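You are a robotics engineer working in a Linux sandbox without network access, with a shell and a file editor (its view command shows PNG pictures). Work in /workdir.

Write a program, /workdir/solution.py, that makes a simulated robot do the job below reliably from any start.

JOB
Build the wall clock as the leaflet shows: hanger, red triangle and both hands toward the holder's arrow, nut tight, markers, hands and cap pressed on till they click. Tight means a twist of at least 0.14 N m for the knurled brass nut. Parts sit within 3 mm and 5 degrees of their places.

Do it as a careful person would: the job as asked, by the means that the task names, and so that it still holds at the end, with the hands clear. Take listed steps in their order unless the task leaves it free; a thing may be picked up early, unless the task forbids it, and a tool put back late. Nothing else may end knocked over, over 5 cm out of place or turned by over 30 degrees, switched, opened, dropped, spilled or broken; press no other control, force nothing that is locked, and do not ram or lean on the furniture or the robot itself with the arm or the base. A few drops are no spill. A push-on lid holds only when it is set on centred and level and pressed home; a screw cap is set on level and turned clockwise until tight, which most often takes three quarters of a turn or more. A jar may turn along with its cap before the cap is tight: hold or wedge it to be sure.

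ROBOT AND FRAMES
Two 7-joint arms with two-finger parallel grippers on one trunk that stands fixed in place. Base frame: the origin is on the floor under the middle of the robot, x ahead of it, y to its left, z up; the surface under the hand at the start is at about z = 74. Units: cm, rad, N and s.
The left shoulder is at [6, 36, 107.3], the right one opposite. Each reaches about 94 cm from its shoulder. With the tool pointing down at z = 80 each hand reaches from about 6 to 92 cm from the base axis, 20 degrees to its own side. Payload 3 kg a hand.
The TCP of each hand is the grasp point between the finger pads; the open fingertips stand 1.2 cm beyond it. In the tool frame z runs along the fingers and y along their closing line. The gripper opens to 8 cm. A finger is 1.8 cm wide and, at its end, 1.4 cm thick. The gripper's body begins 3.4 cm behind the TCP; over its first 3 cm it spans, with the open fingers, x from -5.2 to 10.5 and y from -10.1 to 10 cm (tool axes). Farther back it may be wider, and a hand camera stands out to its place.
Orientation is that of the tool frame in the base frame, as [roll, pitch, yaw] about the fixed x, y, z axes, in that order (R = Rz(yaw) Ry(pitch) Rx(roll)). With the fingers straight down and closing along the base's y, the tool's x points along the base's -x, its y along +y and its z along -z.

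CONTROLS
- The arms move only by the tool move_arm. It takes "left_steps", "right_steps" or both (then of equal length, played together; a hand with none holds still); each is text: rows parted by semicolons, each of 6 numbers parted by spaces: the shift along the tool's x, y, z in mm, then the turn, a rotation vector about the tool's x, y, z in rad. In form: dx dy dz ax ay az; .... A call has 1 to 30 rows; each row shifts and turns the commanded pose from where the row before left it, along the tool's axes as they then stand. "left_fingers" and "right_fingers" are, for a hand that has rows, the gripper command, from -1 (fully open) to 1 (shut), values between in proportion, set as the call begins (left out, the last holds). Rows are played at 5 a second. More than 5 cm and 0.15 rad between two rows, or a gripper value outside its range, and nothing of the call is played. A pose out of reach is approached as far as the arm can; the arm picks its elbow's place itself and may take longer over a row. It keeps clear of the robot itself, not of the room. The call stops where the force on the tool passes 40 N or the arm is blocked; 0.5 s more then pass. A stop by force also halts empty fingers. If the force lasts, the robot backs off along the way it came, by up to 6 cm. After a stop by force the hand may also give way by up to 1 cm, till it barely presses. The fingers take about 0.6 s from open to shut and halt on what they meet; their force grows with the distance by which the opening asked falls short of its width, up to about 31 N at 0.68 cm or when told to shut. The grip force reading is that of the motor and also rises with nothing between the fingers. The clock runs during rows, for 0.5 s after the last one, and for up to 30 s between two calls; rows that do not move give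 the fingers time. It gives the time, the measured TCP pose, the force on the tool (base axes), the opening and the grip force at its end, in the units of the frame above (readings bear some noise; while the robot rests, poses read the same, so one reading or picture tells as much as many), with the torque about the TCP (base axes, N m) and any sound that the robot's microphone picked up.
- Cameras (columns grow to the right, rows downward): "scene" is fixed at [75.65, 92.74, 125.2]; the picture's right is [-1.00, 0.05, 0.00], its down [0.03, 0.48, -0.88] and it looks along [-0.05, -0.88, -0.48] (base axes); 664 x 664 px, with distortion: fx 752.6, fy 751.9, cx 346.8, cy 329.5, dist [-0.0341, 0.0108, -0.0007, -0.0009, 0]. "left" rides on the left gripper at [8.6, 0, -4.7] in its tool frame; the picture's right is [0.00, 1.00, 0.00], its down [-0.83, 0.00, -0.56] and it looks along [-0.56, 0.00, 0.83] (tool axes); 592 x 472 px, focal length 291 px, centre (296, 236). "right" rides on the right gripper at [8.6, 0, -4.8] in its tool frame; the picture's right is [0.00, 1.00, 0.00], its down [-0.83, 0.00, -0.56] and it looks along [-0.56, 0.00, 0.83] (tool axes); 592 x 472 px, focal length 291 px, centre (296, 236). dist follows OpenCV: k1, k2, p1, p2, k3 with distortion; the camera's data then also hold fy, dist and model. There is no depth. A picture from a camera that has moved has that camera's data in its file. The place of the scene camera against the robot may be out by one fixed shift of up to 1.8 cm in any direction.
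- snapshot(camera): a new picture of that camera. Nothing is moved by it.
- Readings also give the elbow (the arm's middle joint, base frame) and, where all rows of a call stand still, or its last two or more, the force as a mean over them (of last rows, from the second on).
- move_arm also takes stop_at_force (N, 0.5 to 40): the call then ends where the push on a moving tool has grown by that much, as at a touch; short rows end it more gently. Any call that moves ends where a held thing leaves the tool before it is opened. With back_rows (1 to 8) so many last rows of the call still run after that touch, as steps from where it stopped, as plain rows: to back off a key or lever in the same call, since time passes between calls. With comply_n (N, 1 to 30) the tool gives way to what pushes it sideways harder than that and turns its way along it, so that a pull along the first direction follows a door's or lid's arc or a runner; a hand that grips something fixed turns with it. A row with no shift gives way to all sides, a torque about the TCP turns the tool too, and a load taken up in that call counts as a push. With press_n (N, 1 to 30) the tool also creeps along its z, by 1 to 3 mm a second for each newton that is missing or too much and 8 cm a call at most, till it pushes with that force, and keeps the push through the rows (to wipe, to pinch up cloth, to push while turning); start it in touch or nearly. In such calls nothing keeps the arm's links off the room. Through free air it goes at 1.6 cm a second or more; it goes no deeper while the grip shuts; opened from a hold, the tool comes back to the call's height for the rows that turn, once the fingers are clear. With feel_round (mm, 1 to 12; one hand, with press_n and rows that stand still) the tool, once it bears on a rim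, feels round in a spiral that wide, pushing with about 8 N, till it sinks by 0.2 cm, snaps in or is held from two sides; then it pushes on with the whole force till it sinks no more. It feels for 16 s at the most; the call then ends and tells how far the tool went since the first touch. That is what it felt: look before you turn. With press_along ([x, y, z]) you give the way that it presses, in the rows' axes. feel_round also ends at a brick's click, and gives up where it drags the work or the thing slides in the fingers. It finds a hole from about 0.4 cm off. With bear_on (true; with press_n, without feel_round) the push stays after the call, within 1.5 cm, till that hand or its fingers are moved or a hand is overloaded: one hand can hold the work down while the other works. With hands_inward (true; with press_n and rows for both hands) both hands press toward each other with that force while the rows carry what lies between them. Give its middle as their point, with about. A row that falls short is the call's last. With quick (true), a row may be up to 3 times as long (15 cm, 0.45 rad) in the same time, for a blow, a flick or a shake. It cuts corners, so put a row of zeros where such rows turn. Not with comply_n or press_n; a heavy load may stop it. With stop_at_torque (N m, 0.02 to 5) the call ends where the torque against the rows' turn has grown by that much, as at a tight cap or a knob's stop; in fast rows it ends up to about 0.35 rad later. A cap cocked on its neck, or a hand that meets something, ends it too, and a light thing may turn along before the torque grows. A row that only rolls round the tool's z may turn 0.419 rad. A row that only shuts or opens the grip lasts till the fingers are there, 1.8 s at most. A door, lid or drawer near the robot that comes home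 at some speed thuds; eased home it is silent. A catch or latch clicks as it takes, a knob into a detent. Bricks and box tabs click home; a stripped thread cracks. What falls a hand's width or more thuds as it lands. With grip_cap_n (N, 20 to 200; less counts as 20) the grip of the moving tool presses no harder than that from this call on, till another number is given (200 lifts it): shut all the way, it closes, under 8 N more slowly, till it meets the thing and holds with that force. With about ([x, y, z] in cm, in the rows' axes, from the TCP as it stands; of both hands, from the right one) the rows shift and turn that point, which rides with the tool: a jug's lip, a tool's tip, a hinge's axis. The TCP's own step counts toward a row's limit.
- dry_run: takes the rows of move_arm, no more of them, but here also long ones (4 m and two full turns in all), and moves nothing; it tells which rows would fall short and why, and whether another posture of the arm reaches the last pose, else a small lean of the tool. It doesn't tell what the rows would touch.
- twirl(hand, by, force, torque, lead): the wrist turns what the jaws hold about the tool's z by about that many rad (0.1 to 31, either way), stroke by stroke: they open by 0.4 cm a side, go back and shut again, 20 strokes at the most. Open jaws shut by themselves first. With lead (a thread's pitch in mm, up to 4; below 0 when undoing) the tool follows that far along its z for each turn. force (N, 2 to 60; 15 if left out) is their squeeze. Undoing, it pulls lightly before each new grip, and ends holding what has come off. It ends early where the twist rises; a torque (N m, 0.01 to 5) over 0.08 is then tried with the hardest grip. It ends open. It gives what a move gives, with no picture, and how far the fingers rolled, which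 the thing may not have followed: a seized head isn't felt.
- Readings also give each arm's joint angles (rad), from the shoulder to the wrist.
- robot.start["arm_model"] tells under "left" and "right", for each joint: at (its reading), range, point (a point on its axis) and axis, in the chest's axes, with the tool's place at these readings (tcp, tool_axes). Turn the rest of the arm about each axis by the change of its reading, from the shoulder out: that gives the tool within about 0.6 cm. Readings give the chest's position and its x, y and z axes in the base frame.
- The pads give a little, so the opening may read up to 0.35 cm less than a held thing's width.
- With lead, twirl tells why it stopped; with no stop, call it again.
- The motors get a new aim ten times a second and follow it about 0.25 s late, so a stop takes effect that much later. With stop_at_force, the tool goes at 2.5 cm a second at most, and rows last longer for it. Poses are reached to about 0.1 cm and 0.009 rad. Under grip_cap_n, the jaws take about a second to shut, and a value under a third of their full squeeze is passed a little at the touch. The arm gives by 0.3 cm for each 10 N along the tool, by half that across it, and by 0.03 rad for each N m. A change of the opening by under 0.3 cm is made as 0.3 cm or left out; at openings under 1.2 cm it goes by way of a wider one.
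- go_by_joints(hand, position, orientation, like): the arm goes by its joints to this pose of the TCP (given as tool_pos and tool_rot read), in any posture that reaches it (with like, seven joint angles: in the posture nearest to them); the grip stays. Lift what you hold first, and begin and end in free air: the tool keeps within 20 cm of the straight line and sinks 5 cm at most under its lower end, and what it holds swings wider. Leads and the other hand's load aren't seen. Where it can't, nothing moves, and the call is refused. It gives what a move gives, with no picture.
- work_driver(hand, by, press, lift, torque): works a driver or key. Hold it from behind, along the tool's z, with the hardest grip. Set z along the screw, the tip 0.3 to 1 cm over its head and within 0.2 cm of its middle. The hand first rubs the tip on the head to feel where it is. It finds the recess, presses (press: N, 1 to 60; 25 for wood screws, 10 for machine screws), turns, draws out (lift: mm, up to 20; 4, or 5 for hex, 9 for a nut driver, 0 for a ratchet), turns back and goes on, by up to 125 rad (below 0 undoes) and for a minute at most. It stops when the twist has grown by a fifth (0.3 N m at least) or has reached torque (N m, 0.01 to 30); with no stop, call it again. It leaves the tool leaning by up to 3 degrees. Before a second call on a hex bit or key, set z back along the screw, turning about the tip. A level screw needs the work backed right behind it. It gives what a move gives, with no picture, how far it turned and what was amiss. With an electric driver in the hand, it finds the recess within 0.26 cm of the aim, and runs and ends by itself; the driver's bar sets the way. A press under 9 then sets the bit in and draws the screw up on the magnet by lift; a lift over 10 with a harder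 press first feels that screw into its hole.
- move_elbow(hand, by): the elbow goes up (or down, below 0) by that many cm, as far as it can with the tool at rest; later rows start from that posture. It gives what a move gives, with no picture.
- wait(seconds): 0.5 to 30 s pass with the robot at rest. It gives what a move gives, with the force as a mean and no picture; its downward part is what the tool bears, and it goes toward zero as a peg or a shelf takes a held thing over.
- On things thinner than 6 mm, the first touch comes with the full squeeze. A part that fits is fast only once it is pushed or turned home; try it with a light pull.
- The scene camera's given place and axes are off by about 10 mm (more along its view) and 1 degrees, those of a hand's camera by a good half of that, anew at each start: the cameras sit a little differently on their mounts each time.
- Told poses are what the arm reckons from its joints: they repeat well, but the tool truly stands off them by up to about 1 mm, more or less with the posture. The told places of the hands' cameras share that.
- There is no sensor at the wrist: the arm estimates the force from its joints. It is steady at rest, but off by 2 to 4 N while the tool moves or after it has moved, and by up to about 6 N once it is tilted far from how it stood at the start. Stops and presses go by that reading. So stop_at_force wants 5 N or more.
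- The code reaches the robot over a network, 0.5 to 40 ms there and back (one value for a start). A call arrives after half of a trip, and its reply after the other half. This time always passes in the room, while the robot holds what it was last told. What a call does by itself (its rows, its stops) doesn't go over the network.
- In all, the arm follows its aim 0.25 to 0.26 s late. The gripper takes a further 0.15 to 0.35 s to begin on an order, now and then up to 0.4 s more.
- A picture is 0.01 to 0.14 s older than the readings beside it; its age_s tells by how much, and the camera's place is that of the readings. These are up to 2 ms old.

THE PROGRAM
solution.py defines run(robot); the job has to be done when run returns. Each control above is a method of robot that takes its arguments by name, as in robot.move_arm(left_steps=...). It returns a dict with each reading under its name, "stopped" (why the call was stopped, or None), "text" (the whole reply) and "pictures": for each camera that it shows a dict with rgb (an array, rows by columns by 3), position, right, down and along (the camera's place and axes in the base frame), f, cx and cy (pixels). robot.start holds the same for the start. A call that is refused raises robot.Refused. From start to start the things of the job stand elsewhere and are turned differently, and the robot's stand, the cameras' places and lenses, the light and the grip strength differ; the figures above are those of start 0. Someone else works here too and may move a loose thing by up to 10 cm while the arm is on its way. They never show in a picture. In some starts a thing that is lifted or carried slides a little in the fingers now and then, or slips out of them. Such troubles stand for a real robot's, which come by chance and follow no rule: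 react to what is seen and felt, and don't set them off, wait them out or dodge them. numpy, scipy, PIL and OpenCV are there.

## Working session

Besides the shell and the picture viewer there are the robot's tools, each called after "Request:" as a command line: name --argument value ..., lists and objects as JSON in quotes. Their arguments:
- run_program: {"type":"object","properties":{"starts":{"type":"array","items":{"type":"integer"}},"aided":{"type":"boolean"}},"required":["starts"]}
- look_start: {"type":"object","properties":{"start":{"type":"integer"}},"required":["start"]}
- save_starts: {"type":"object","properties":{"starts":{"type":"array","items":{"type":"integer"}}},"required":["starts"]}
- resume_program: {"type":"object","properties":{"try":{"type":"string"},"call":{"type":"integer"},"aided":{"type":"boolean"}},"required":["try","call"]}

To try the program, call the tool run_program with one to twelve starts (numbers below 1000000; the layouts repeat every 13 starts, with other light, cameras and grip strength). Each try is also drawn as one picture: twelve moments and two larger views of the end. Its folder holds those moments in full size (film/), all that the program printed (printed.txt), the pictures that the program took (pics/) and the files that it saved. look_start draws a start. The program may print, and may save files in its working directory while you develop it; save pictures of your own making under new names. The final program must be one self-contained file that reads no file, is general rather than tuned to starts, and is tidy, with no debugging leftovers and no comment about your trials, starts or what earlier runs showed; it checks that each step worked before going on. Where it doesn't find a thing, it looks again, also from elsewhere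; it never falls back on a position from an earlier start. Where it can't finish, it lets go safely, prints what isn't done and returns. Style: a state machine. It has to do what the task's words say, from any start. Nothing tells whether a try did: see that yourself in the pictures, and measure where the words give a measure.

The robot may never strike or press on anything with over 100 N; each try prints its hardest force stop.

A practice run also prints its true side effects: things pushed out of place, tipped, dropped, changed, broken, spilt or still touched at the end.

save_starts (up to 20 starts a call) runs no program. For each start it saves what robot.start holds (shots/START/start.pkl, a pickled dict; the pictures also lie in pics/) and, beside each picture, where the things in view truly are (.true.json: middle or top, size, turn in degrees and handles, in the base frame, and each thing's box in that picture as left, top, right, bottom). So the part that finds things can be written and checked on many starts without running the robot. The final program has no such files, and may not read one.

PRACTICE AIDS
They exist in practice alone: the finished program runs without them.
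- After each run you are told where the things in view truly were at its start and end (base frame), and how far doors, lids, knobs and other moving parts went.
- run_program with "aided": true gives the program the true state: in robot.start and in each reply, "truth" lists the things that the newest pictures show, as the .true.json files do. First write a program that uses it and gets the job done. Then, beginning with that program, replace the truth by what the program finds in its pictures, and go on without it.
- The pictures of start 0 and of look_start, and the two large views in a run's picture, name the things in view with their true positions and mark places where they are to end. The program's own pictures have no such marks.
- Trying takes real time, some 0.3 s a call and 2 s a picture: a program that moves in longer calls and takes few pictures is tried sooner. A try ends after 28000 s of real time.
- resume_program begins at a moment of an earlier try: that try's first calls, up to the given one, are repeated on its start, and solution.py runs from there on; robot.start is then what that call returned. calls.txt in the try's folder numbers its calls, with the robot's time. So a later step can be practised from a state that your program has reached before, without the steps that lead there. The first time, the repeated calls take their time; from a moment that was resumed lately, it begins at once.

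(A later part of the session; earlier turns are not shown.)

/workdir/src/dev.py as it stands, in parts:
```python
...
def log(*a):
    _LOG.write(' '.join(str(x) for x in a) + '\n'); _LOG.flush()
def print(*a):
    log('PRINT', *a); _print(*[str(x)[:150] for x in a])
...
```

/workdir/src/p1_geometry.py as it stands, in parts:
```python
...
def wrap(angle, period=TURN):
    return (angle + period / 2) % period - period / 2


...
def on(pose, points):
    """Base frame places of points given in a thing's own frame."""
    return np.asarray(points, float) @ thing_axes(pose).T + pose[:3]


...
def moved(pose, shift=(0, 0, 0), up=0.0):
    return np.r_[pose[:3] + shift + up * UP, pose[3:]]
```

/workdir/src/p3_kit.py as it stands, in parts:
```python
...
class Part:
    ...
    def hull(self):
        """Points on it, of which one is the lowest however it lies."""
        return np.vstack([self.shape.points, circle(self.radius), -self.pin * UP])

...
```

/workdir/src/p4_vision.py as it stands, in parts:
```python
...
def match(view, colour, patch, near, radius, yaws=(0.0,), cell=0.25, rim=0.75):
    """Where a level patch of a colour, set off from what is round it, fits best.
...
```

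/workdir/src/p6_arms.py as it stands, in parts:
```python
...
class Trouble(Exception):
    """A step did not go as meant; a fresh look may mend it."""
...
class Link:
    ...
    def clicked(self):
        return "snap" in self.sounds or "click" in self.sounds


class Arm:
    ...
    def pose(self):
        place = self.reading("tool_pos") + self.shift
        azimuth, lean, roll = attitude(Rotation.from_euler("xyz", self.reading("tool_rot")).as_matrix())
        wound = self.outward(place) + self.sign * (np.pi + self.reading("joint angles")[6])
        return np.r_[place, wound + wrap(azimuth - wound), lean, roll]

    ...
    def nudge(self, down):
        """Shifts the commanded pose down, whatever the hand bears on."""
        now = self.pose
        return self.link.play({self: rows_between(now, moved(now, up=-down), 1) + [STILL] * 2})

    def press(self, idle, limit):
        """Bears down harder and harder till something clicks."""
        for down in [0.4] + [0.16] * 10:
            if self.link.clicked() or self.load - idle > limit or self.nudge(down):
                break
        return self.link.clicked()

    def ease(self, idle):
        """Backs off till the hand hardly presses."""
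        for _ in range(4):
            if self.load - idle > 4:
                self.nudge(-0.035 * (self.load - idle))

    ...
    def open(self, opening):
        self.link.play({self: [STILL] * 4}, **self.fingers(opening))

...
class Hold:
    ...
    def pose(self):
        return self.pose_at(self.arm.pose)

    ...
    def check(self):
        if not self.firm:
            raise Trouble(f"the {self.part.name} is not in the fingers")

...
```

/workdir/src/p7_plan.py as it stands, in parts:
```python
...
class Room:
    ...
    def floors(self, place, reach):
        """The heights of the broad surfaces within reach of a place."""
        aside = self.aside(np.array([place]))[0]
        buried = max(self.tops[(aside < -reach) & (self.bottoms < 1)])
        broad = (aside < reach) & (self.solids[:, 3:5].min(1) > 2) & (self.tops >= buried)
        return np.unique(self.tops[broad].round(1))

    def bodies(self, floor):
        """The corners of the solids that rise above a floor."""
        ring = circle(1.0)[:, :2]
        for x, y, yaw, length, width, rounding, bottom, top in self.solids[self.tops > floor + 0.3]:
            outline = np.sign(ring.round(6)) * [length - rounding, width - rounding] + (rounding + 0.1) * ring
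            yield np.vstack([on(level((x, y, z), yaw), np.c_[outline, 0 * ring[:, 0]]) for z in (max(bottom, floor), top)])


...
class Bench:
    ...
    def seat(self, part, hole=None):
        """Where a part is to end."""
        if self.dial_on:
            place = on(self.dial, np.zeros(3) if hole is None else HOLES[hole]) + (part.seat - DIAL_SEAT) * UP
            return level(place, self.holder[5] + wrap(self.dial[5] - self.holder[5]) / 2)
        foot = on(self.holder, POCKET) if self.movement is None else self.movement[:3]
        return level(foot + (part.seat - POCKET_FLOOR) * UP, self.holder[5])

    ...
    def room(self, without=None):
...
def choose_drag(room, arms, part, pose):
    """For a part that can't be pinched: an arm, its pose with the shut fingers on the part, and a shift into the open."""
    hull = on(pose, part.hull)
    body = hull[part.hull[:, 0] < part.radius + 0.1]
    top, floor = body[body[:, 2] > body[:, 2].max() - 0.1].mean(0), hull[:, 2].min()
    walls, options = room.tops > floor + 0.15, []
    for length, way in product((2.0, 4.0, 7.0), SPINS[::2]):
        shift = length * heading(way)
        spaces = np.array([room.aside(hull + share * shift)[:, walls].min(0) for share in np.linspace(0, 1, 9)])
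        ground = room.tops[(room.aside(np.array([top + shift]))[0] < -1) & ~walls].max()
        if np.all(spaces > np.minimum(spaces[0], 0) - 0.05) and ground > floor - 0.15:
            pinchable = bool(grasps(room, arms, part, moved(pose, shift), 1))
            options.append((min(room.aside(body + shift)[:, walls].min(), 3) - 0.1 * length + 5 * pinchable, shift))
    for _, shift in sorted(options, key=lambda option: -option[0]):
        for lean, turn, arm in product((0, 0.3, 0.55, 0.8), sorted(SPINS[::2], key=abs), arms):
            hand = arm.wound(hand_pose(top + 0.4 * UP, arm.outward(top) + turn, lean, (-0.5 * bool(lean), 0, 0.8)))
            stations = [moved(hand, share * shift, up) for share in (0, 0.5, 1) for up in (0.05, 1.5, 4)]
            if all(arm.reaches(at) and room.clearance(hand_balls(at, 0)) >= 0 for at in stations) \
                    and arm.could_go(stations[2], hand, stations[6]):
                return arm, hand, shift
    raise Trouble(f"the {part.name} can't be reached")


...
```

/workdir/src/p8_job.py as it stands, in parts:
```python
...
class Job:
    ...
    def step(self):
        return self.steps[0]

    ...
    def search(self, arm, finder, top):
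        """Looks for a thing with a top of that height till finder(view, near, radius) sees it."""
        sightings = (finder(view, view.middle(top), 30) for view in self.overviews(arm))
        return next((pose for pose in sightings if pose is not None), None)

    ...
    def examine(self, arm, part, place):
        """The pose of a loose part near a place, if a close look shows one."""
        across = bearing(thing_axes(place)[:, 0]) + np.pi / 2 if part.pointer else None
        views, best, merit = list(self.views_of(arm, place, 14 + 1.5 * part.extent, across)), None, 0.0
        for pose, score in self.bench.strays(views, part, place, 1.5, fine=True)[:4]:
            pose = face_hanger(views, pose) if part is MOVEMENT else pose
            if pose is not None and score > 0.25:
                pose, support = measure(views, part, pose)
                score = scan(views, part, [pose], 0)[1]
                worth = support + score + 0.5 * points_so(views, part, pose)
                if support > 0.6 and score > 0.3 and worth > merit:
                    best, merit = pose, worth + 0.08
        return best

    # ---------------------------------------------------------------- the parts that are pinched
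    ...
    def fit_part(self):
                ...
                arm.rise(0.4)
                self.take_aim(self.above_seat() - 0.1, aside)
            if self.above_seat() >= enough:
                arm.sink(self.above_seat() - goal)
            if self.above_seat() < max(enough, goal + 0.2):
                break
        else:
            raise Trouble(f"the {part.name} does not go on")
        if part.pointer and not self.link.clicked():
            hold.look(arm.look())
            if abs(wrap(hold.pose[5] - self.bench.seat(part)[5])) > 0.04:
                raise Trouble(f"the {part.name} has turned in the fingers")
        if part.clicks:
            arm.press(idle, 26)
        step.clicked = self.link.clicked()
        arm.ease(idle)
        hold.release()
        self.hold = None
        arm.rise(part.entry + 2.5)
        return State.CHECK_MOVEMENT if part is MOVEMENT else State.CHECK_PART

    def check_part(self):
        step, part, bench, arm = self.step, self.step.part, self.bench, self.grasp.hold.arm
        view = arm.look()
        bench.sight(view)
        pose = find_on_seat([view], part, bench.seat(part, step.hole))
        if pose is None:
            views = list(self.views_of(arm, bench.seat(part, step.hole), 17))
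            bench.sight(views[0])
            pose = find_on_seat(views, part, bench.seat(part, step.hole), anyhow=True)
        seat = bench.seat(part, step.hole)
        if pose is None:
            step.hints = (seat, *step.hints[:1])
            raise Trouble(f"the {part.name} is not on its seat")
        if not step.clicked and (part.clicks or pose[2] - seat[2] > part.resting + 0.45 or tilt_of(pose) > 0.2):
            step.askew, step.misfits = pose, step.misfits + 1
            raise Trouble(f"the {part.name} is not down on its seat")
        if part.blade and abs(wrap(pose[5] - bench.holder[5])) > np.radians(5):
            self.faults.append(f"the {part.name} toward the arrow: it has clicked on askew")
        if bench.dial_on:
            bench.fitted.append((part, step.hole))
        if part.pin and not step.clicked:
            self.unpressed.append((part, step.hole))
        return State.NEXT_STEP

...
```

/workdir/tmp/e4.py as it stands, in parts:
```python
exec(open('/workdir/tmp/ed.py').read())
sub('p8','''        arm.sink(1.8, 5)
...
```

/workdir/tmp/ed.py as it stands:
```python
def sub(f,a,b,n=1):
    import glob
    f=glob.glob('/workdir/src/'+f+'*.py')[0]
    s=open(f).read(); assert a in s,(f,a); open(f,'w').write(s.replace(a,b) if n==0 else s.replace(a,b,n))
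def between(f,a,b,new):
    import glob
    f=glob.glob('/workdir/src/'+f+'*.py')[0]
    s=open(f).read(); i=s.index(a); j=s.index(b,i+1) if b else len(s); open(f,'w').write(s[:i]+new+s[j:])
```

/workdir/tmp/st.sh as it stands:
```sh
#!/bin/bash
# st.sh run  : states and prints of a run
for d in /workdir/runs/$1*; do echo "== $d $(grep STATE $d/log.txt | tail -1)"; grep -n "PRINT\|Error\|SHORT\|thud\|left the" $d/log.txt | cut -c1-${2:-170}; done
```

View /workdir/tmp/a.png

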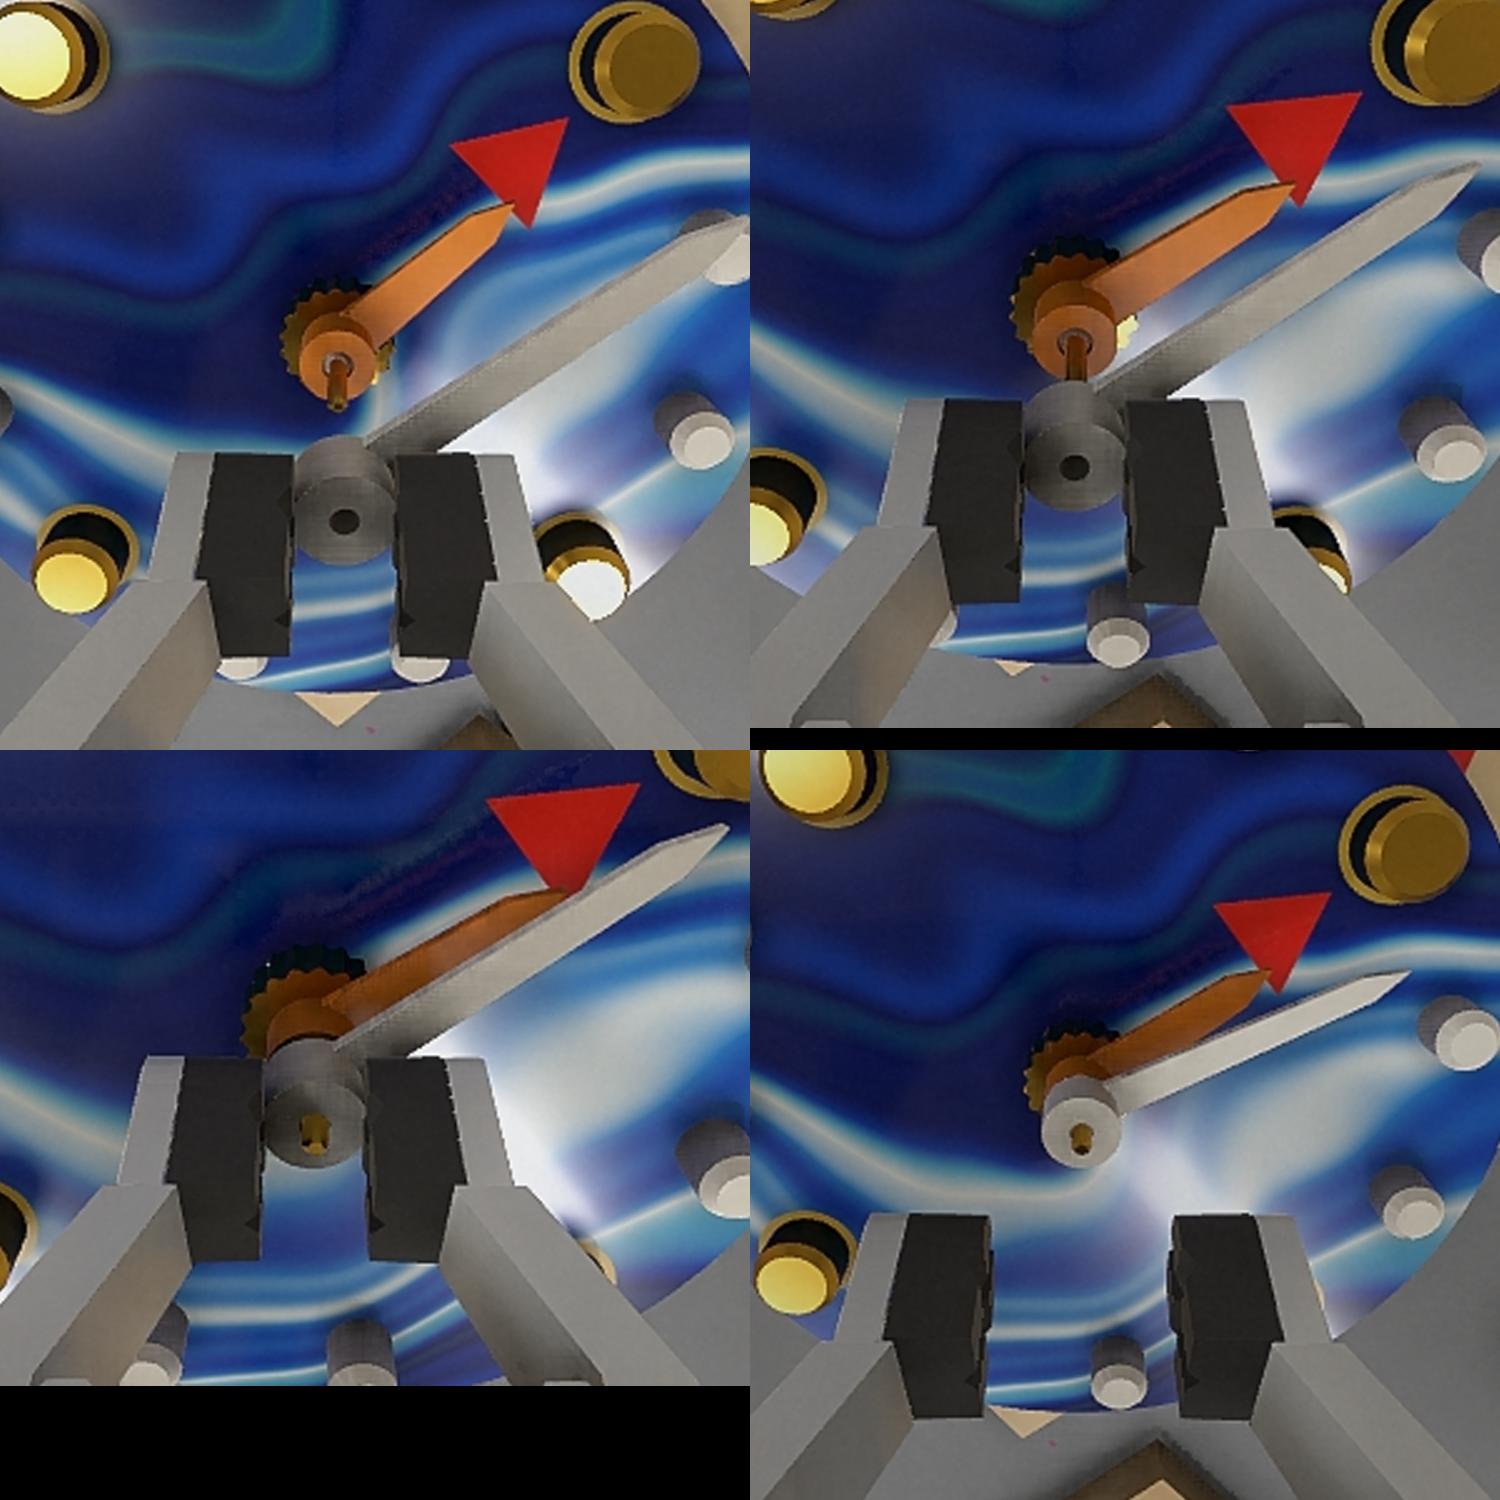

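```bash
cd /workdir; ls runs | tr '\n' ' '; cat > tmp/hp.py <<'E'
import glob,re
for f in sorted(glob.glob('/workdir/runs/*/log.txt')):
    L=open(f).read().split('\n')
    for i,l in enumerate(L):
        if re.match(r'STATE fit_part (hour|minute)',l):
            j=i+1
            while j<len(L) and not L[j].startswith('STATE'): j+=1
            k=j+1
            while k<len(L) and not L[k].startswith('STATE'): k+=1
            blk=L[i:j]; after=L[j:k]
            pre=[x for x in L[i-22:i] if 'MEAS' in x]
            look=[x for x in L[i-22:j] if 'LOOK' in x]
            m=[x for x in blk if 'MEAS' in x]
            fs=[x for x in after if 'FIT find_on_seat' in x]
            num=lambda s:[float(a) for a in re.findall(r'-?\d+\.?\d*',re.findall(r'\[([^\]]*\.[^\]]*)\]',s)[0])]
            ops=[(re.search(r'F \[([^\]]*)\]',x)[1].split()[2],re.search(r'op ([\d.]+)',x)[1],'S' if 'snap' in x else '') for x in blk if ' op ' in x]
            n=[q for q,o in enumerate(ops) if o[2]]
            ops=ops[:n[0]+1] if n else ops
            try: print(f.split('/')[3][:11].replace('start',''),l.split()[2][:3],look[-1].split()[2][0],'az %4.0f lean %3.0f'%tuple(num(look[-1])[3:5]),'dz %.2f'%(num(look[-1])[2]-num((m or pre)[-1])[2]),'pre',[round(num(x)[5],1) for x in pre+m],'post %.1f'%num(fs[0])[5] if fs else None,ops[0][1],'->',ops[-1][1],ops[-1][0],len(ops))
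            except Exception as e: print(f,e)
E
python tmp/hp.py
```

```text
002_start0 003_start8 004_start8 005_start0 006_start1 006_start11 006_start2 006_start3 006_start4 007_start10 008_start0 009_start0 010_start0 011_start0 012_start0 013_start0 014_start0 015_start0 016_start0 017_start0 018_start0 019_start13 019_start14 019_start15 019_start16 019_start17 019_start18 019_start19 019_start20 019_start21 019_start22 019_start23 019_start24 020_start0 021_start0 022_start0 023_start0 024_start0 025_start0 026_start0 027_start14 027_start15 027_start16 027_start17 027_start18 027_start19 027_start20 027_start21 028_start0 029_start17 030_start17 031_start14 031_start15 031_start16 031_start18 031_start19 031_start21 032_start19 033_start14 033_start15 033_start16 033_start18 033_start19 034_start16 035_start13 035_start20 035_start22 036_start13 037_start13 037_start15 037_start20 037_start23 037_start24 038_start20 039_start20 040_start23 041_start23 042_start23 043_start13 043_start17 043_start20 043_start22 043_start25 044_start25 045_start13 046_start20 047_start25 048_start17 049_start22 050_start26 051_start27 051_start28 051_start29 051_start31 030_17 hou r az   44 lean  20 dz 1.59 pre [-0.5, 0.0] post -1.4 1.3 -> 1.3 15.4 6
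030_17 min r az   45 lean  20 dz 1.48 pre [-0.6, -0.1] post -1.1 1.3 -> 1.3 13.2 5
031_19 hou r az   44 lean  20 dz 1.52 pre [-1.0, -1.4] post -1.3 1.25 -> 1.22 22. 7
031_19 min r az   44 lean  20 dz 1.59 pre [-0.6, -0.5] post -1.4 1.29 -> 1.29 17.7 6
031_21 hou r az   44 lean  20 dz 1.53 pre [-0.8, -0.2] post -2.0 1.3 -> 1.3 16.5 5
031_21 min r az   45 lean  20 dz 1.52 pre [-0.3, -0.2] post -0.6 1.3 -> 1.3 16.7 7
033_14 hou l az  -28 lean  20 dz 1.60 pre [-1.4, -0.7, 0.0] post -0.9 1.21 -> 1.21 17.1 6
033_15 hou r az   44 lean  20 dz 1.53 pre [-0.6, -0.6, -0.8] post -1.6 1.29 -> 1.29 15. 5
033_15 min r az   44 lean  20 dz 1.51 pre [-0.3, -0.3, -0.3] post -0.7 1.29 -> 1.29 18.8 7
033_18 hou r az   44 lean  20 dz 1.55 pre [-1.3, -0.3, -0.6] post -1.5 1.27 -> 1.27 18.9 7
033_18 min r az   44 lean  20 dz 1.56 pre [-0.1, 0.1, -0.7] post -1.1 1.27 -> 1.27 17.9 6
035_13 hou r az   16 lean  15 dz 1.69 pre [12.7, -0.5, -2.4] post -3.2 1.2 -> 1.2 15.2 6
035_13 min l az  -17 lean  22 dz 1.52 pre [-13.7, -0.8, -0.1] post 0.6 1.24 -> 2.35 -1. 14
035_13 min r az   12 lean  18 dz 1.56 pre [34.1, -0.9, -0.9] post -2.2 1.24 -> 2.35 -0.3 15
035_13 min r az   11 lean  20 dz 1.52 pre [17.9, -0.4, -0.8] post -2.0 1.24 -> 2.25 -1.8 16
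035_13 min l az  -19 lean  23 dz 1.58 pre [2.2, -0.3, -0.2] post 0.4 1.22 -> 2.3 0.9 15
035_13 min l az  -14 lean  21 dz 1.49 pre [-1.1, -16.5, -0.6] post -2.7 1.24 -> 2.25 -0.3 16
036_13 min l az   45 lean  20 dz 1.49 pre [-0.3, -0.2, -0.2] post -0.8 1.29 -> 1.29 16.2 6
037_13 hou r az   44 lean  20 dz 1.58 pre [-1.1, -0.2, -0.9] post -1.8 1.29 -> 1.29 17.5 6
037_13 min r az   45 lean  21 dz 1.53 pre [-0.4, -0.3, -0.1] post -0.5 1.29 -> 1.29 17.6 8
037_15 hou r az   44 lean  20 dz 1.55 pre [-1.1, -0.1, -0.8] post -1.6 1.29 -> 1.29 17.7 7
037_15 min r az   45 lean  21 dz 1.51 pre [-0.0, 0.1, -0.3] post -0.6 1.29 -> 1.29 17. 8
037_20 hou r az   44 lean  20 dz 1.52 pre [-1.2, -1.2, -1.4] post -2.1 1.3 -> 1.3 18.2 7
037_20 min r az   44 lean  20 dz 1.58 pre [-1.3, -1.2, -1.1] post -1.4 1.3 -> 1.3 19.7 7
037_23 hou r az   45 lean  20 dz 1.50 pre [-0.4, 0.2, -0.3] post -0.8 1.27 -> 1.27 18.4 6
037_23 min r az   45 lean  20 dz 1.51 pre [0.6, 0.0, 0.2] post -0.2 1.27 -> 1.27 17.6 7
037_24 hou r az   44 lean  20 dz 1.51 pre [-2.1, -1.2, -1.6] post -2.0 1.29 -> 1.29 17.3 7
037_24 min r az   43 lean  20 dz 1.55 pre [-1.2, -1.2, -1.1] post -1.4 1.29 -> 1.29 17.5 7
043_22 hou l az   45 lean  21 dz 1.57 pre [0.5, -0.1, -0.5] post -1.7 1.31 -> 1.31 17. 7
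043_22 min r az -262 lean  36 dz 1.60 pre [-0.7, 1.0, -0.1] post -10.9 1.24 -> 2.25 -2.8 16
043_22 min r az   47 lean  21 dz 1.50 pre [-0.5, 0.1, 0.3] post -6.8 1.22 -> 2.35 -0.6 18
049_22 min l az   46 lean  20 dz 1.53 pre [0.1, -0.3, 0.5] post -0.1 1.31 -> 1.31 14.6 6
051_27 hou r az   46 lean  20 dz 1.51 pre [-2.2, -0.4, -1.1] post -2.8 1.29 -> 1.29 18.8 9
051_27 min l az   45 lean  20 dz 1.51 pre [-0.4, -0.9, -0.0] post -0.5 1.29 -> 1.29 17.7 5
051_31 hou l az   58 lean  20 dz 1.52 pre [-0.2, -0.3, -3.4] None 1.22 -> 1.22 3.7 1
051_31 hou l az   61 lean  20 dz 1.52 pre [-3.4, -0.2, -0.3, -2.3] post -3.6 1.22 -> 1.22 20.1 6
051_31 min r az   51 lean  17 dz 1.63 pre [-7.4, -0.8, -1.7] post -13.6 1.28 -> 1.22 15.6 7
```

```bash
cd /workdir; cat > tmp/e1.py <<'E'
exec(open('/workdir/tmp/ed.py').read())
between('p6','    def press(self, idle, limit):','    def ease(','''    def press(self, idle, limit, check=lambda: None):
        """Bears down harder and harder till something clicks, with a check before each push."""
        for down in [0.4] + [0.16] * 10:
            if self.link.clicked() or self.load - idle > limit or check() or self.nudge(down):
                break
        return self.link.clicked()

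''')
between('p8','        if part.pointer and not self.link.clicked():','        step.clicked = self.link.clicked()','''        if part.clicks and not arm.press(idle, 26, self.has_turned) and self.has_turned():
            arm.ease(idle)
            raise Trouble(f"the {part.name} has turned in the fingers")
''')
sub('p8','''    def check_part(self):''','''    def has_turned(self):
        """Whether a held clock hand points beside the arrow.  Once it has clicked, that can't be mended."""
        hold = self.hold
        if not hold.part.pointer:
            return False
        hold.look(hold.arm.look())
        return abs(wrap(hold.pose[5] - self.bench.seat(hold.part)[5])) > 0.04

    def check_part(self):''')
sub('p8','''                    best, merit = pose, worth + 0.08
        return best
''','''                    best, merit = pose, worth + 0.08
        return None if best is None else self.bench.room().grounded(part, best)
''')
sub('p7','''    def bodies(self, floor):''','''    def grounded(self, part, pose):
        """A part's pose, set on the floor that it was seen to lie just over or under."""
        drops = on(pose, part.hull)[:, 2].min() - self.floors(pose, part.extent)
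        drop = min(drops, key=abs)
        return moved(pose, up=-drop) if abs(drop) < 0.35 else pose

    def bodies(self, floor):''')
sub('p7','''.mean(0), hull[:, 2].min()
''','''.mean(0), max(0, hull[:, 2].min())
''')
E
python tmp/e1.py; tmp/st.sh 051_start28; tmp/st.sh 051_start29; tmp/st.sh 051_start27; tmp/st.sh 051_start31
```

```text
== /workdir/runs/051_start28 STATE drag_part hour hand call 1879 t 4011.6
102:PRINT INJECT movement 15 17 [73.92 16.41  4.16 -0.27 -0.32  4.99]
104:PRINT movement: injected drop
192:PRINT INJECT red spacer 3 15 [ 83.    -0.73   2.95  -0.06  -0.14 -84.73]
194:PRINT red spacer: injected drop
472:PRINT INJECT washer 12 18 [ 76.81   7.33   5.76   0.29   0.37 -74.39]
474:PRINT washer: injected drop
554:PRINT INJECT nut 4 21 [ 83.29 -10.7    3.04  -0.09   0.4  -85.05]
556:PRINT nut: injected drop
814:PRINT INJECT gold marker 7 17 [ 68.49   5.47   6.05  -0.04  -0.25 -78.94]
816:PRINT gold marker: injected drop
949:PRINT INJECT gold marker 4 15 [ 68.44   2.89   6.19   0.11  -0.31 -84.24]
951:PRINT gold marker: injected drop
1236:PRINT INJECT white marker 4 21 [ 63.35  -4.61   3.74  -0.07  -0.09 -85.99]
1238:PRINT white marker: injected drop
1359:PRINT INJECT white marker 19 20 [ 79.77  18.56   7.18  -0.42  -0.08 -73.71]
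1361:PRINT white marker: injected drop
1393:PRINT INJECT white marker 14 24 [ 70.16   7.24   7.31   0.25   0.26 -70.33]
1395:PRINT white marker: injected drop
1430:PRINT white marker: the white marker is no longer where it was
1582:PRINT white marker: the white marker is no longer where it was
1762:   #978 l 8 [55.1  39.11  7.74] F [0.3 1.1 1.7] tz 0.03 op 7.99 0.0 left=-1.0 Q [-0.1  0.5 -0.   2.7  0.  -0.6 -3.1] SHORT left hand out of reach, approached as far 
2147:PRINT INJECT hour hand 13 15 [73.43 13.5   8.55 -0.09 -0.06 -7.64]
2149:PRINT hour hand: injected drop
2164:PRINT hour hand: the hour hand is not on its seat
3086:   #1626 l 23 [76.66 36.25 12.66] F [-1.   1.3  1.7] tz 0.01 op 7.97 0.1 left=-1.0 Q [ 0.2  1.  -0.4  1.1 -2.8 -0.6  0.1] SHORT left hand out of reach, approached as
3087:PRINT hour hand: the left arm fell short
3090:   #1627 l 6 [76.55 36.2  13.42] F [-0.9  0.8  1.7] tz 0.03 op 7.97 0.1 Q [ 0.2  0.9 -0.4  1.2 -2.8 -0.6  0.1] SHORT left hand out of reach, approached as far as the
3625:ValueError: zero-size array to reduction operation maximum which has no identity
== /workdir/runs/051_start29 STATE recover washer call 780 t 1419.3
93:PRINT INJECT movement 6 17 [78.74 32.06  2.99  0.13  0.2  55.35]
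95:PRINT movement: injected drop
174:PRINT INJECT red spacer 8 14 [ 77.76   8.57   5.72   0.61  -0.09 -87.42]
176:PRINT red spacer: injected drop
380:PRINT INJECT washer 8 16 [ 78.56   4.18   5.71  -0.11   0.27 -87.89]
382:PRINT washer: injected drop
538:PRINT washer: the washer is nowhere in sight
694:PRINT washer: the washer is nowhere in sight
761:   #562 r 9 [ 50.2  -14.13   7.43] F [-0.1  0.9 -0.3] tz -0.14 op 8.01 0.1 right=-1.0 Q [ 0.5  0.5 -0.   2.7 -0.  -0.6 -3.1] SHORT right hand out of reach, approached
840:PRINT washer: the washer is nowhere in sight
1005:PRINT washer: the washer is nowhere in sight
1007:   #781 l 11 [72.15 49.6  19.31] F [-0.7 -1.7  0. ] tz 0.08 op 8.01 0.0 Q [-0.1  0.7 -0.2  1.4 -2.9 -0.6 -0.3] SHORT left hand out of reach, approached as far as the
1008:PRINT not done: washer, nut, running the nut down, aligning the dial, tightening the nut, gold marker, gold marker, gold marker, gold marker, pressing the gold marke
== /workdir/runs/051_start27 STATE inspect last inspection call 1354 t 2492.0
102:PRINT INJECT movement 10 16 [77.65 22.04  4.28 -0.35 -0.01 16.14]
104:PRINT movement: injected drop
189:PRINT INJECT red spacer 2 18 [ 84.99  -7.94   3.15   0.     0.13 -96.21]
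191:PRINT red spacer: injected drop
532:PRINT INJECT washer 11 21 [ 78.65   0.58   3.45   0.     0.   -81.66]
534:PRINT washer: injected drop
568:PRINT washer: the washer is not in the fingers
647:PRINT INJECT nut 12 24 [ 78.58  -3.24   3.02   0.16   0.19 -82.17]
649:PRINT nut: injected drop
902:PRINT INJECT gold marker 9 18 [ 72.65   3.14   6.09  -0.27   0.21 -73.35]
904:PRINT gold marker: injected drop
1069:PRINT INJECT gold marker 10 17 [ 76.05   5.56   6.12  -0.25  -0.13 -71.03]
1071:PRINT gold marker: injected drop
1324:PRINT INJECT white marker 20 24 [ 78.02  13.48   7.15  -0.15   0.05 -62.52]
1326:PRINT white marker: injected drop
1474:PRINT white marker: the white marker has turned in the fingers
1526:PRINT INJECT white marker 9 23 [ 73.56  -2.98   3.79  -0.1   -0.07 -75.14]
1528:PRINT white marker: injected drop
1649:   #927 r 9 [65.18  8.    7.27] F [ 1.6 -1.3  0. ] tz 0.16 op 1.29 37.1 Q [ 1.2  1.1 -0.7  1.8 -0.2 -0.6 -2.2] SHORT right hand out of reach, approached as far as th
1650:PRINT white marker: the right arm fell short
1658:   #933 r 16 [65.45 10.68 16.12] F [ 0.3 -0.7  0.2] tz 0.06 op 1.29 37.1 Q [ 0.7  0.8 -0.   1.9  0.  -0.6 -3.1] SHORT right hand out of reach, approached as far as t
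1659:PRINT white marker: the right arm fell short
1666:   #938 r 16 [65.5  10.73 16.04] F [ 0.8 -1.4  0. ] tz 0.42 op 1.29 37.3 Q [ 0.7  0.8 -0.   1.9 -0.  -0.6 -3.1] SHORT right hand out of reach, approached as far as t
1667:PRINT white marker: the right arm fell short
1804:PRINT INJECT white marker 3 26 [ 66.8  -17.56   3.76   0.01   0.29 -83.2 ]
1806:PRINT white marker: injected drop
2161:PRINT INJECT hour hand 15 16 [72.95 14.74  9.78  0.48  0.06 -1.06]
2163:PRINT hour hand: injected drop
2172:PRINT hour hand: the hour hand is not down on its seat
2251:PRINT INJECT minute hand 20 22 [73.17 13.28  8.65  0.16 -0.02 -5.28]
2253:PRINT minute hand: injected drop
2391:PRINT INJECT cap 9 27 [ 79.92 -13.76   2.94  -0.06  -0.02 -87.66]
2393:PRINT cap: injected drop
2492:PRINT the clock is built
== /workdir/runs/051_start31 STATE inspect last inspection call 1766 t 3248.4
102:PRINT INJECT movement 4 15 [83.45 29.13  3.11  0.03 -0.05 57.22]
104:PRINT movement: injected drop
219:PRINT INJECT red spacer 11 16 [ 76.16   9.02   6.44   0.25   0.02 -74.27]
221:PRINT red spacer: injected drop
261:PRINT red spacer: the red spacer is not in the fingers
459:PRINT INJECT washer 7 19 [ 80.5   -2.16   3.1    0.18   0.13 -83.08]
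461:PRINT washer: injected drop
539:PRINT INJECT nut 6 22 [ 81.55  -9.48   3.05  -0.12  -0.17 -85.23]
541:PRINT nut: injected drop
795:PRINT INJECT gold marker 8 18 [ 68.49   5.68   6.16  -0.03  -0.05 -75.28]
797:PRINT gold marker: injected drop
934:PRINT INJECT gold marker 13 16 [ 78.17  12.34   6.13  -0.61   0.08 -77.87]
936:PRINT gold marker: injected drop
970:PRINT gold marker: the gold marker is no longer where it was
1001:PRINT gold marker: the gold marker is no longer where it was
1283:PRINT INJECT white marker 12 22 [ 70.66   5.89   7.16   0.2   -0.1  -71.26]
1285:PRINT white marker: injected drop
1722:   #977 l 8 [54.17 30.85  9.13] F [3.1 0.3 0.8] tz -0.01 op 8.01 0.0 left=-1.0 Q [ 0.3  0.4 -0.2  2.7 -0.1 -0.6 -3. ] SHORT left hand out of reach, approached as far
1723:PRINT white marker: the left arm fell short
1739:   #989 l 8 [54.21 30.91  8.32] F [ 1.2 -0.8 -0.2] tz 0.11 op 8.01 0.1 left=-1.0 Q [ 0.1  0.4  0.   2.7  0.  -0.6 -3.2] SHORT left hand out of reach, approached as f
1901:PRINT white marker: the white marker does not go on
1910:   #1074 r 4 [68.3   7.81  7.62] F [ 0.  -3.1 -0.3] tz 0.02 op 1.17 30.1 Q [-0.4  1.5  1.2  1.6 -2.9  0.5 -1.6] SHORT right hand out of reach, approached as far as t
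1915:   #1076 r 4 [68.3   7.79  7.62] F [ 0.5 -3.6  0.1] tz 0.13 op 1.17 29.9 Q [-0.4  1.5  1.2  1.6 -2.9  0.5 -1.6] SHORT right hand out of reach, approached as far as t
1924:   #1080 r 3 [68.52  7.69  6.92] F [ 1.1 -3.6  0.3] tz 0.19 op 1.17 30.4 Q [-0.4  1.5  1.2  1.6 -2.9  0.5 -1.5] SHORT right hand out of reach, approached as far as t
1932:   #1084 r 3 [68.49  7.72  6.94] F [ 2.1 -2.9  0.4] tz 0.1 op 1.17 30.4 Q [-0.4  1.5  1.2  1.6 -2.9  0.5 -1.6] SHORT right hand out of reach, approached as far as th
1940:   #1088 r 3 [68.5   7.69  6.94] F [-0.3 -2.5  0.2] tz 0.02 op 1.17 29.5 Q [-0.4  1.5  1.2  1.6 -2.9  0.5 -1.6] SHORT right hand out of reach, approached as far as t
1942:   #1089 r 11 [68.67  7.54  6.63] F [ 1.2 -3.3 -0.1] tz 0.22 op 1.17 29.7 stop_at_force=6 Q [-0.4  1.6  1.2  1.6 -2.9  0.6 -1.6] SHORT right hand out of reach, appro
1949:   #1092 r 3 [68.7   7.62  7.13] F [ 0.7 -2.6  1. ] tz 0.15 op 1.17 30.1 Q [-0.4  1.6  1.2  1.6 -2.8  0.5 -1.6] SHORT right hand out of reach, approached as far as t
1957:   #1096 r 4 [68.62  7.6   6.88] F [ 0.6 -2.6  0.2] tz 0.16 op 1.17 30.4 Q [-0.4  1.5  1.2  1.6 -2.9  0.5 -1.6] SHORT right hand out of reach, approached as far as t
1965:   #1100 r 3 [68.82  7.56  6.91] F [ 1.4 -3.4 -0.2] tz 0.24 op 1.17 29.7 Q [-0.4  1.5  1.2  1.6 -2.9  0.5 -1.6] SHORT right hand out of reach, approached as far as t
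1973:   #1104 r 3 [68.89  7.58  6.82] F [ 0.1 -3.5 -0.8] tz 0.07 op 1.17 29.9 Q [-0.4  1.5  1.2  1.6 -2.9  0.5 -1.6] SHORT right hand out of reach, approached as far as t
1981:   #1108 r 3 [68.98  7.53  6.91] F [ 0.9 -2.9 -0.1] tz 0.17 op 1.17 30.3 Q [-0.4  1.5  1.2  1.6 -2.8  0.5 -1.6] SHORT right hand out of reach, approached as far as t
1989:   #1112 r 4 [69.04  7.56  6.9 ] F [ 1.5 -2.5 -1.4] tz 0.18 op 1.17 30.6 Q [-0.4  1.6  1.2  1.6 -2.9  0.5 -1.6] SHORT right hand out of reach, approached as far as t
1993:PRINT white marker: the white marker does not go on
2048:PRINT INJECT white marker 4 21 [ 66.33  -5.04   3.76  -0.11  -0.06 -82.71]
2050:PRINT white marker: injected drop
2179:PRINT INJECT white marker 21 24 [ 78.07  15.68   7.31   0.28  -0.02 -61.39]
2181:PRINT white marker: injected drop
2473:   #1353 r 23 [74.29  2.12  7.08] F [ 2.4 -0.7 -0.1] tz 0.03 op 0.0 23.2 STOP stopped in row 17 (right hand): the held thing left the tool; the commanded pose is now
2474:PRINT white marker: the right arm was stopped: stopped in row 17 (right hand): the held thing left the tool; the commanded pose is now the measured one
2669:PRINT INJECT hour hand 12 16 [ 74.18  10.77   8.67   0.27  -0.19 -19.94]
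2671:PRINT hour hand: injected drop
2736:PRINT hour hand: the hour hand has turned in the fingers
2800:PRINT INJECT minute hand 2 20 [ 78.46 -13.72   2.92  -0.12   0.03 -86.25]
2802:PRINT minute hand: injected drop
2859:   #1572 r 24 [ 68.84 -42.46  14.78] F [ 0.4 -0.2  1.4] tz -0.01 op 7.97 0.0 right=-1.0 Q [ 0.4  0.8 -0.6  1.5 -2.8 -0.6  0.4] SHORT right hand out of reach, approac
2860:PRINT minute hand: the right arm fell short
2863:   #1573 r 4 [ 68.69 -42.44  15.57] F [-0.3 -1.8 -0.4] tz 0.09 op 7.97 0.0 Q [ 0.4  0.8 -0.6  1.5 -2.8 -0.6  0.4] SHORT right hand out of reach, approached as far as
2959:PRINT INJECT cap 7 25 [ 81.37 -13.41   2.95  -0.06   0.16 -85.3 ]
2961:PRINT cap: injected drop
3090:PRINT cap: the cap is not on its seat
3121:PRINT cap: the cap is no longer where it was
3261:PRINT not done: the minute hand toward the arrow: it has clicked on askew
```

```bash
cd /workdir; sed -n 2147,3625p runs/051_start28/log.txt | grep "STATE\|MOVED\|PRINT\|GRASP\|MEAS" | cut -c1-170 | awk 'NR<=70'
```

```text
PRINT INJECT hour hand 13 15 [73.43 13.5   8.55 -0.09 -0.06 -7.64]
PRINT hour hand: injected drop
STATE recover hour hand call 1185 t 2120.8
STATE check_part hour hand call 1186 t 2122.2
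PRINT hour hand: the hour hand is not on its seat
STATE recover hour hand call 1191 t 2128.4
STATE find_part hour hand call 1191 t 2128.4
   MEAS [293, 294] [73.42 12.63  4.88 85.51  6.19 -0.99] d [-0.01 -0.16 -0.22 -4.49  6.19 -0.99] 0.79 T spacer [73.0, 14.9, 77.1] -66.0 0
   MEAS [293, 294] [73.44 12.12  4.4   0.    0.    7.  ] d [ 0.01  0.02  0.    0.    0.   -1.02] 0.53 
   MEAS [293, 294] [ 73.44  12.11   5.2  179.74   8.56 -89.77] d [ 0.01  0.01  0.    0.    0.   -2.49] 0.46 
   GRASP left [75.41 12.66  5.64  4.14 -1.65  0.  ] lean after -0.03 w 0.1 1.4000000000000001 [0. 0. 2.] cpu 0.5
STATE pick_part hour hand call 1202 t 2158.9
STATE carry_part hour hand call 1210 t 2174.9
STATE lay_down hour hand call 1210 t 2174.9
STATE find_part hour hand call 1216 t 2189.9
   MEAS [298, 299] [  77.53   35.77    0.7   -63.64  -63.64 -139.28] d [ 0.06 -0.04  0.    0.    0.   -4.28] 0.81 
   MEAS [298, 299] [  77.38   35.92    0.      0.      0.   -126.75] d [-0.02 -0.03  0.    0.    0.    0.62] 0.47 
   MEAS [298, 299] [  77.39   35.93    0.8  -133.99  120.11   49.82] d [-0.02 -0.02  0.    0.    0.    1.69] 0.46 
   GRASP left [75.15 33.53  1.45 45.   38.17  0.  ] lean after -0.42 w 0.1 1.4000000000000001 [0. 0. 2.] cpu 0.6
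STATE pick_part hour hand call 1224 t 2210.2
STATE carry_part hour hand call 1232 t 2226.3
STATE lay_down hour hand call 1232 t 2226.3
STATE find_part hour hand call 1237 t 2235.9
   MEAS [303, 304] [  80.34   36.1     0.7   -86.93  -23.29 -175.78] d [  0.01  -0.09   0.     0.     0.   -10.78] 0.86 
   MEAS [303, 304] [ 80.27  36.28   0.8  -37.51 175.99  13.7 ] d [-0.03 -0.01  0.    0.    0.    1.67] 0.53 
   MEAS [303, 304] [  80.27   36.29    0.      0.      0.   -168.8 ] d [-0.03  0.    0.    0.    0.   -1.32] 0.51 
   GRASP left [80.25 36.49  1.26 15.   -1.65  0.  ] lean after -0.44 w 0.8 2.1 [0. 0. 2.] cpu 0.5
STATE pick_part hour hand call 1244 t 2249.2
STATE carry_part hour hand call 1252 t 2264.9
STATE lay_down hour hand call 1252 t 2264.9
STATE find_part hour hand call 1258 t 2281.2
   MEAS [308, 309] [ 80.85  36.15   0.7  -23.29  86.93 100.28] d [ 0.01 -0.    0.    0.    0.   -4.72] 0.94 
   MEAS [308, 309] [ 81.02  36.2    0.8  174.    45.84 -73.41] d [0.08 0.02 0.   0.   0.   1.83] 0.43 
   MEAS [308, 309] [ 81.01  36.19   0.     0.     0.   108.29] d [-0.    0.08  0.    0.    0.    0.  ] 0.48 
   GRASP left [ 81.23  36.26   1.26 105.    -1.65   0.  ] lean after -1.16 w 0.8 2.1 [0. 0. 2.] cpu 0.5
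STATE pick_part hour hand call 1266 t 2300.2
STATE carry_part hour hand call 1274 t 2315.7
STATE lay_down hour hand call 1274 t 2315.7
STATE find_part hour hand call 1279 t 2327.5
   MEAS [313, 314] [  78.13   35.98    0.7   -45.    -77.94 -125.33] d [ 0.06 -0.02  0.    0.    0.   -5.33] 0.83 
   MEAS [313, 314] [  77.94   36.09    0.      0.      0.   -111.06] d [0.   0.02 0.   0.   0.   0.27] 0.50 
   MEAS [313, 314] [  77.94   36.09    0.8  -156.09   89.53   60.21] d [0.07 0.02 0.   0.   0.   0.05] 0.53 
   GRASP left [77.61 35.89  1.45 60.   38.17  0.  ] lean after -2.00 w 0.8 2.1 [0. 0. 2.] cpu 0.5
STATE pick_part hour hand call 1287 t 2348.7
STATE carry_part hour hand call 1295 t 2364.6
STATE lay_down hour hand call 1295 t 2364.6
STATE find_part hour hand call 1300 t 2373.8
   MEAS [318, 319] [  81.09   35.69    0.7   -86.93  -23.29 -169.19] d [-0.01 -0.06  0.    0.    0.   -4.19] 0.87 
   MEAS [318, 319] [ 81.04  35.9    0.8  -49.73 172.93  16.43] d [-0.04  0.04  0.    0.    0.    0.39] 0.52 
   MEAS [318, 319] [  81.03   35.9     0.      0.      0.   -161.1 ] d [ 0.03 -0.03  0.    0.    0.   -1.63] 0.50 
   MEAS [321, 322] [  81.09   35.69    0.7   -86.93  -23.29 -168.04] d [-0.03 -0.05  0.    0.    0.   -3.04] 0.86 
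   MEAS [321, 322] [ 81.04  35.88   0.8  -49.73 172.93  20.22] d [-0.04  0.03  0.    0.    0.    4.18] 0.52 
   MEAS [321, 322] [  81.05   35.86    0.      0.      0.   -158.06] d [-0.04 -0.06  0.    0.    0.    1.41] 0.45 
   MEAS [324, 325] [  81.1    35.71    0.7   -86.93  -23.29 -168.59] d [ 0.   -0.03  0.    0.    0.   -3.59] 0.84 
   MEAS [324, 325] [  81.08   35.91    0.      0.      0.   -161.97] d [-0.05  0.07  0.    0.    0.    1.51] 0.47 
   MEAS [324, 325] [ 81.09  35.91   0.8  -49.73 172.93  17.28] d [-0.04  0.    0.    0.    0.    1.24] 0.41 
   GRASP left [ 80.98  36.08   1.26 195.    -1.65   0.  ] lean after 1.16 w 0.8 2.1 [0. 0. 2.] cpu 0.5
STATE pick_part hour hand call 1321 t 2426.5
STATE carry_part hour hand call 1329 t 2441.5
STATE lay_down hour hand call 1329 t 2441.5
STATE find_part hour hand call 1334 t 2452.1
   MEAS [329, 330] [ 81.19  35.96   0.7  -34.44  83.15 107.53] d [ 0.05  0.03  0.    0.    0.   -4.97] 0.93 
   MEAS [329, 330] [ 81.33  35.99   0.8  165.91  69.68 -63.23] d [ 0.04 -0.01  0.    0.    0.    3.99] 0.47 
   MEAS [329, 330] [ 81.32  35.98   0.     0.     0.   114.2 ] d [0.03 0.05 0.   0.   0.   1.9 ] 0.51 
   MEAS [332, 333] [ 81.2   35.96   0.7  -34.44  83.15 107.66] d [-0.03 -0.01  0.    0.    0.   -4.84] 0.86 
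   MEAS [332, 333] [ 81.36  36.     0.     0.     0.   115.86] d [-0.02  0.03  0.    0.    0.   -0.45] 0.45 
   MEAS [332, 333] [ 81.74  36.22   0.8  154.56  92.15 -56.04] d [-0.01  0.02  0.    0.    0.    3.15] 0.57 
   MEAS [335, 336] [ 81.19  35.95   0.7  -34.44  83.15 107.35] d [ 0.01  0.01  0.    0.    0.   -5.15] 0.87 
   MEAS [335, 336] [ 81.35  36.05   0.8  165.91  69.68 -62.95] d [0.02 0.03 0.   0.   0.   4.27] 0.46 
   MEAS [335, 336] [ 81.34  36.04   0.     0.     0.   115.43] d [ 0.01  0.02  0.    0.    0.   -0.88] 0.42 
```

```bash
cd /workdir; sed -n 380,420p runs/051_start29/log.txt | cut -c1-170
```

```text
PRINT INJECT washer 8 16 [ 78.56   4.18   5.71  -0.11   0.27 -87.89]
   #218 r 4 [78.44  4.3   6.63] F [ 0.3 -1.2 -0.5] tz -0.03 op 3.15 0.1 right=0.22
PRINT washer: injected drop
STATE recover washer call 218 t 378.6
   #219 r 7 [77.42  3.6  13.92] F [-0.4  0.1 -0.7] tz -0.15 op 3.15 0.1
STATE find_part washer call 219 t 380.6
   #220 r 12 [61.38 -9.91 35.11] F [-0.6 -0.7 -0.5] tz -0.14 op 8.01 0.1 right=-1.0 Q [-0.6 -0.   1.1  2.2 -0.5  0.4 -2.3]
   LOOK v080 right [61.48 -9.97 35.18 -0.17 34.43  0.21]
   MOVED steel washer [78.5, 3.7, 74.6] 62.0 145
   FIT find_board [80] [81.28 -9.43  0.83  0.    0.   87.04] d [ 0.08 -0.13  0.03  0.    0.    0.04] 0.96 
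   FIT find_board [80] [ 65.03 -12.12   1.48   0.     0.    77.91] d [-0.06 -0.07  0.08  0.    0.   -0.09] 1.00 
   #222 go_by_joints (None, 'right', array([-0.5,  0.3,  0. ,  2. , -0. ,  0.9, -3.1]))
   #223 r 5 [ 58.93 -65.95  23.95] F [-1.   0.1 -1.5] tz 0.01 op 8.01 0.1
   #224 l 30 [68.22 23.35 19.13] F [-1.6 -0.2  0.6] tz -0.25 op 8.01 0.1 left=-1.0
   #225 l 14 [71.75  7.24 17.29] F [-2.3 -1.5 -1. ] tz 0.07 op 8.01 0.0 left=-1.0
   LOOK v081 left [ 71.75   7.24  17.35 -23.49  34.21   0.09]
   #227 l 7 [71.47  5.37  8.19] F [-1.1  0.5 -1.2] tz -0.01 op 8.01 0.1 left=-1.0
   LOOK v082 left [ 71.47   5.37   8.25 -25.32  34.38  -0.03]
   #229 l 14 [75.66  3.62  8.85] F [-2.6  0.5  0.4] tz 0.05 op 8.01 0.1 left=-1.0
   LOOK v083 left [75.66  3.62  8.91 26.53  0.17 -0.38]
   #231 l 7 [80.3   8.59 16.7 ] F [-4.4  0.4 -0.1] tz -0.05 op 8.01 0.1 left=-1.0
   LOOK v084 left [80.3   8.59 16.76 27.79 -0.23  0.02]
   #233 l 14 [74.69  5.53  8.15] F [-1.3 -0.6 -1.2] tz 0.04 op 8.01 0.1 left=-1.0
   LOOK v085 left [ 74.69   5.53   8.21 -23.66  34.55  -0.09]
   #235 l 13 [78.66  3.93  8.98] F [-3.3  1.1  0.8] tz -0.03 op 8.01 0.1 left=-1.0
   LOOK v086 left [78.66  3.93  9.04 27.56  0.    0.09]
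   #237 l 23 [58.81 65.89 24.11] F [-2.5  0.  -1.1] tz -0.08 op 8.01 0.0
   #238 r 19 [77.12 -9.29 16.9 ] F [ 0.3 -0.1 -1.1] tz -0.22 op 8.01 0.0 right=-1.0
   LOOK v087 right [77.22 -9.35 16.97 20.8  34.21 -0.26]
   #240 r 10 [87.23 -2.09  6.72] F [ 0.  -0.7 -0.6] tz -0.08 op 8.01 0.1 right=-1.0
   LOOK v088 right [87.33 -2.15  6.79 22.63 34.43 -0.03]
   #242 r 15 [77.94 -6.06  8.11] F [-2.6  0.4 -1.6] tz 0.03 op 8.01 0.2 right=-1.0
   LOOK v089 right [ 78.04  -6.12   8.18 -29.11  -0.23  -0.03]
   #244 r 13 [ 86.   -19.07   6.75] F [ 0.8 -0.1  0. ] tz -0.23 op 8.01 0.0 right=-1.0
   LOOK v090 right [ 86.1  -19.13   6.82  11.8   34.38  -0.21]
   #246 r 15 [ 82.93 -19.91   8.07] F [-2.  -0.9 -0.4] tz 0.0 op 8.01 0.0 right=-1.0
   LOOK v091 right [ 83.03 -19.97   8.14 -39.42   0.29   0.09]
   #248 r 15 [ 69.79 -12.32   6.85] F [ 0.1 -0.6  0.1] tz -0.1 op 8.01 0.1 right=-1.0
   LOOK v092 right [ 69.89 -12.38   6.92  19.82  33.98   0.32]
   #250 r 14 [ 74.11 -10.92   8.05] F [-0.7  1.6 -1. ] tz -0.01 op 8.01 0.0 right=-1.0
   LOOK v093 right [ 74.21 -10.98   8.12 -30.88   0.23   0.21]
```

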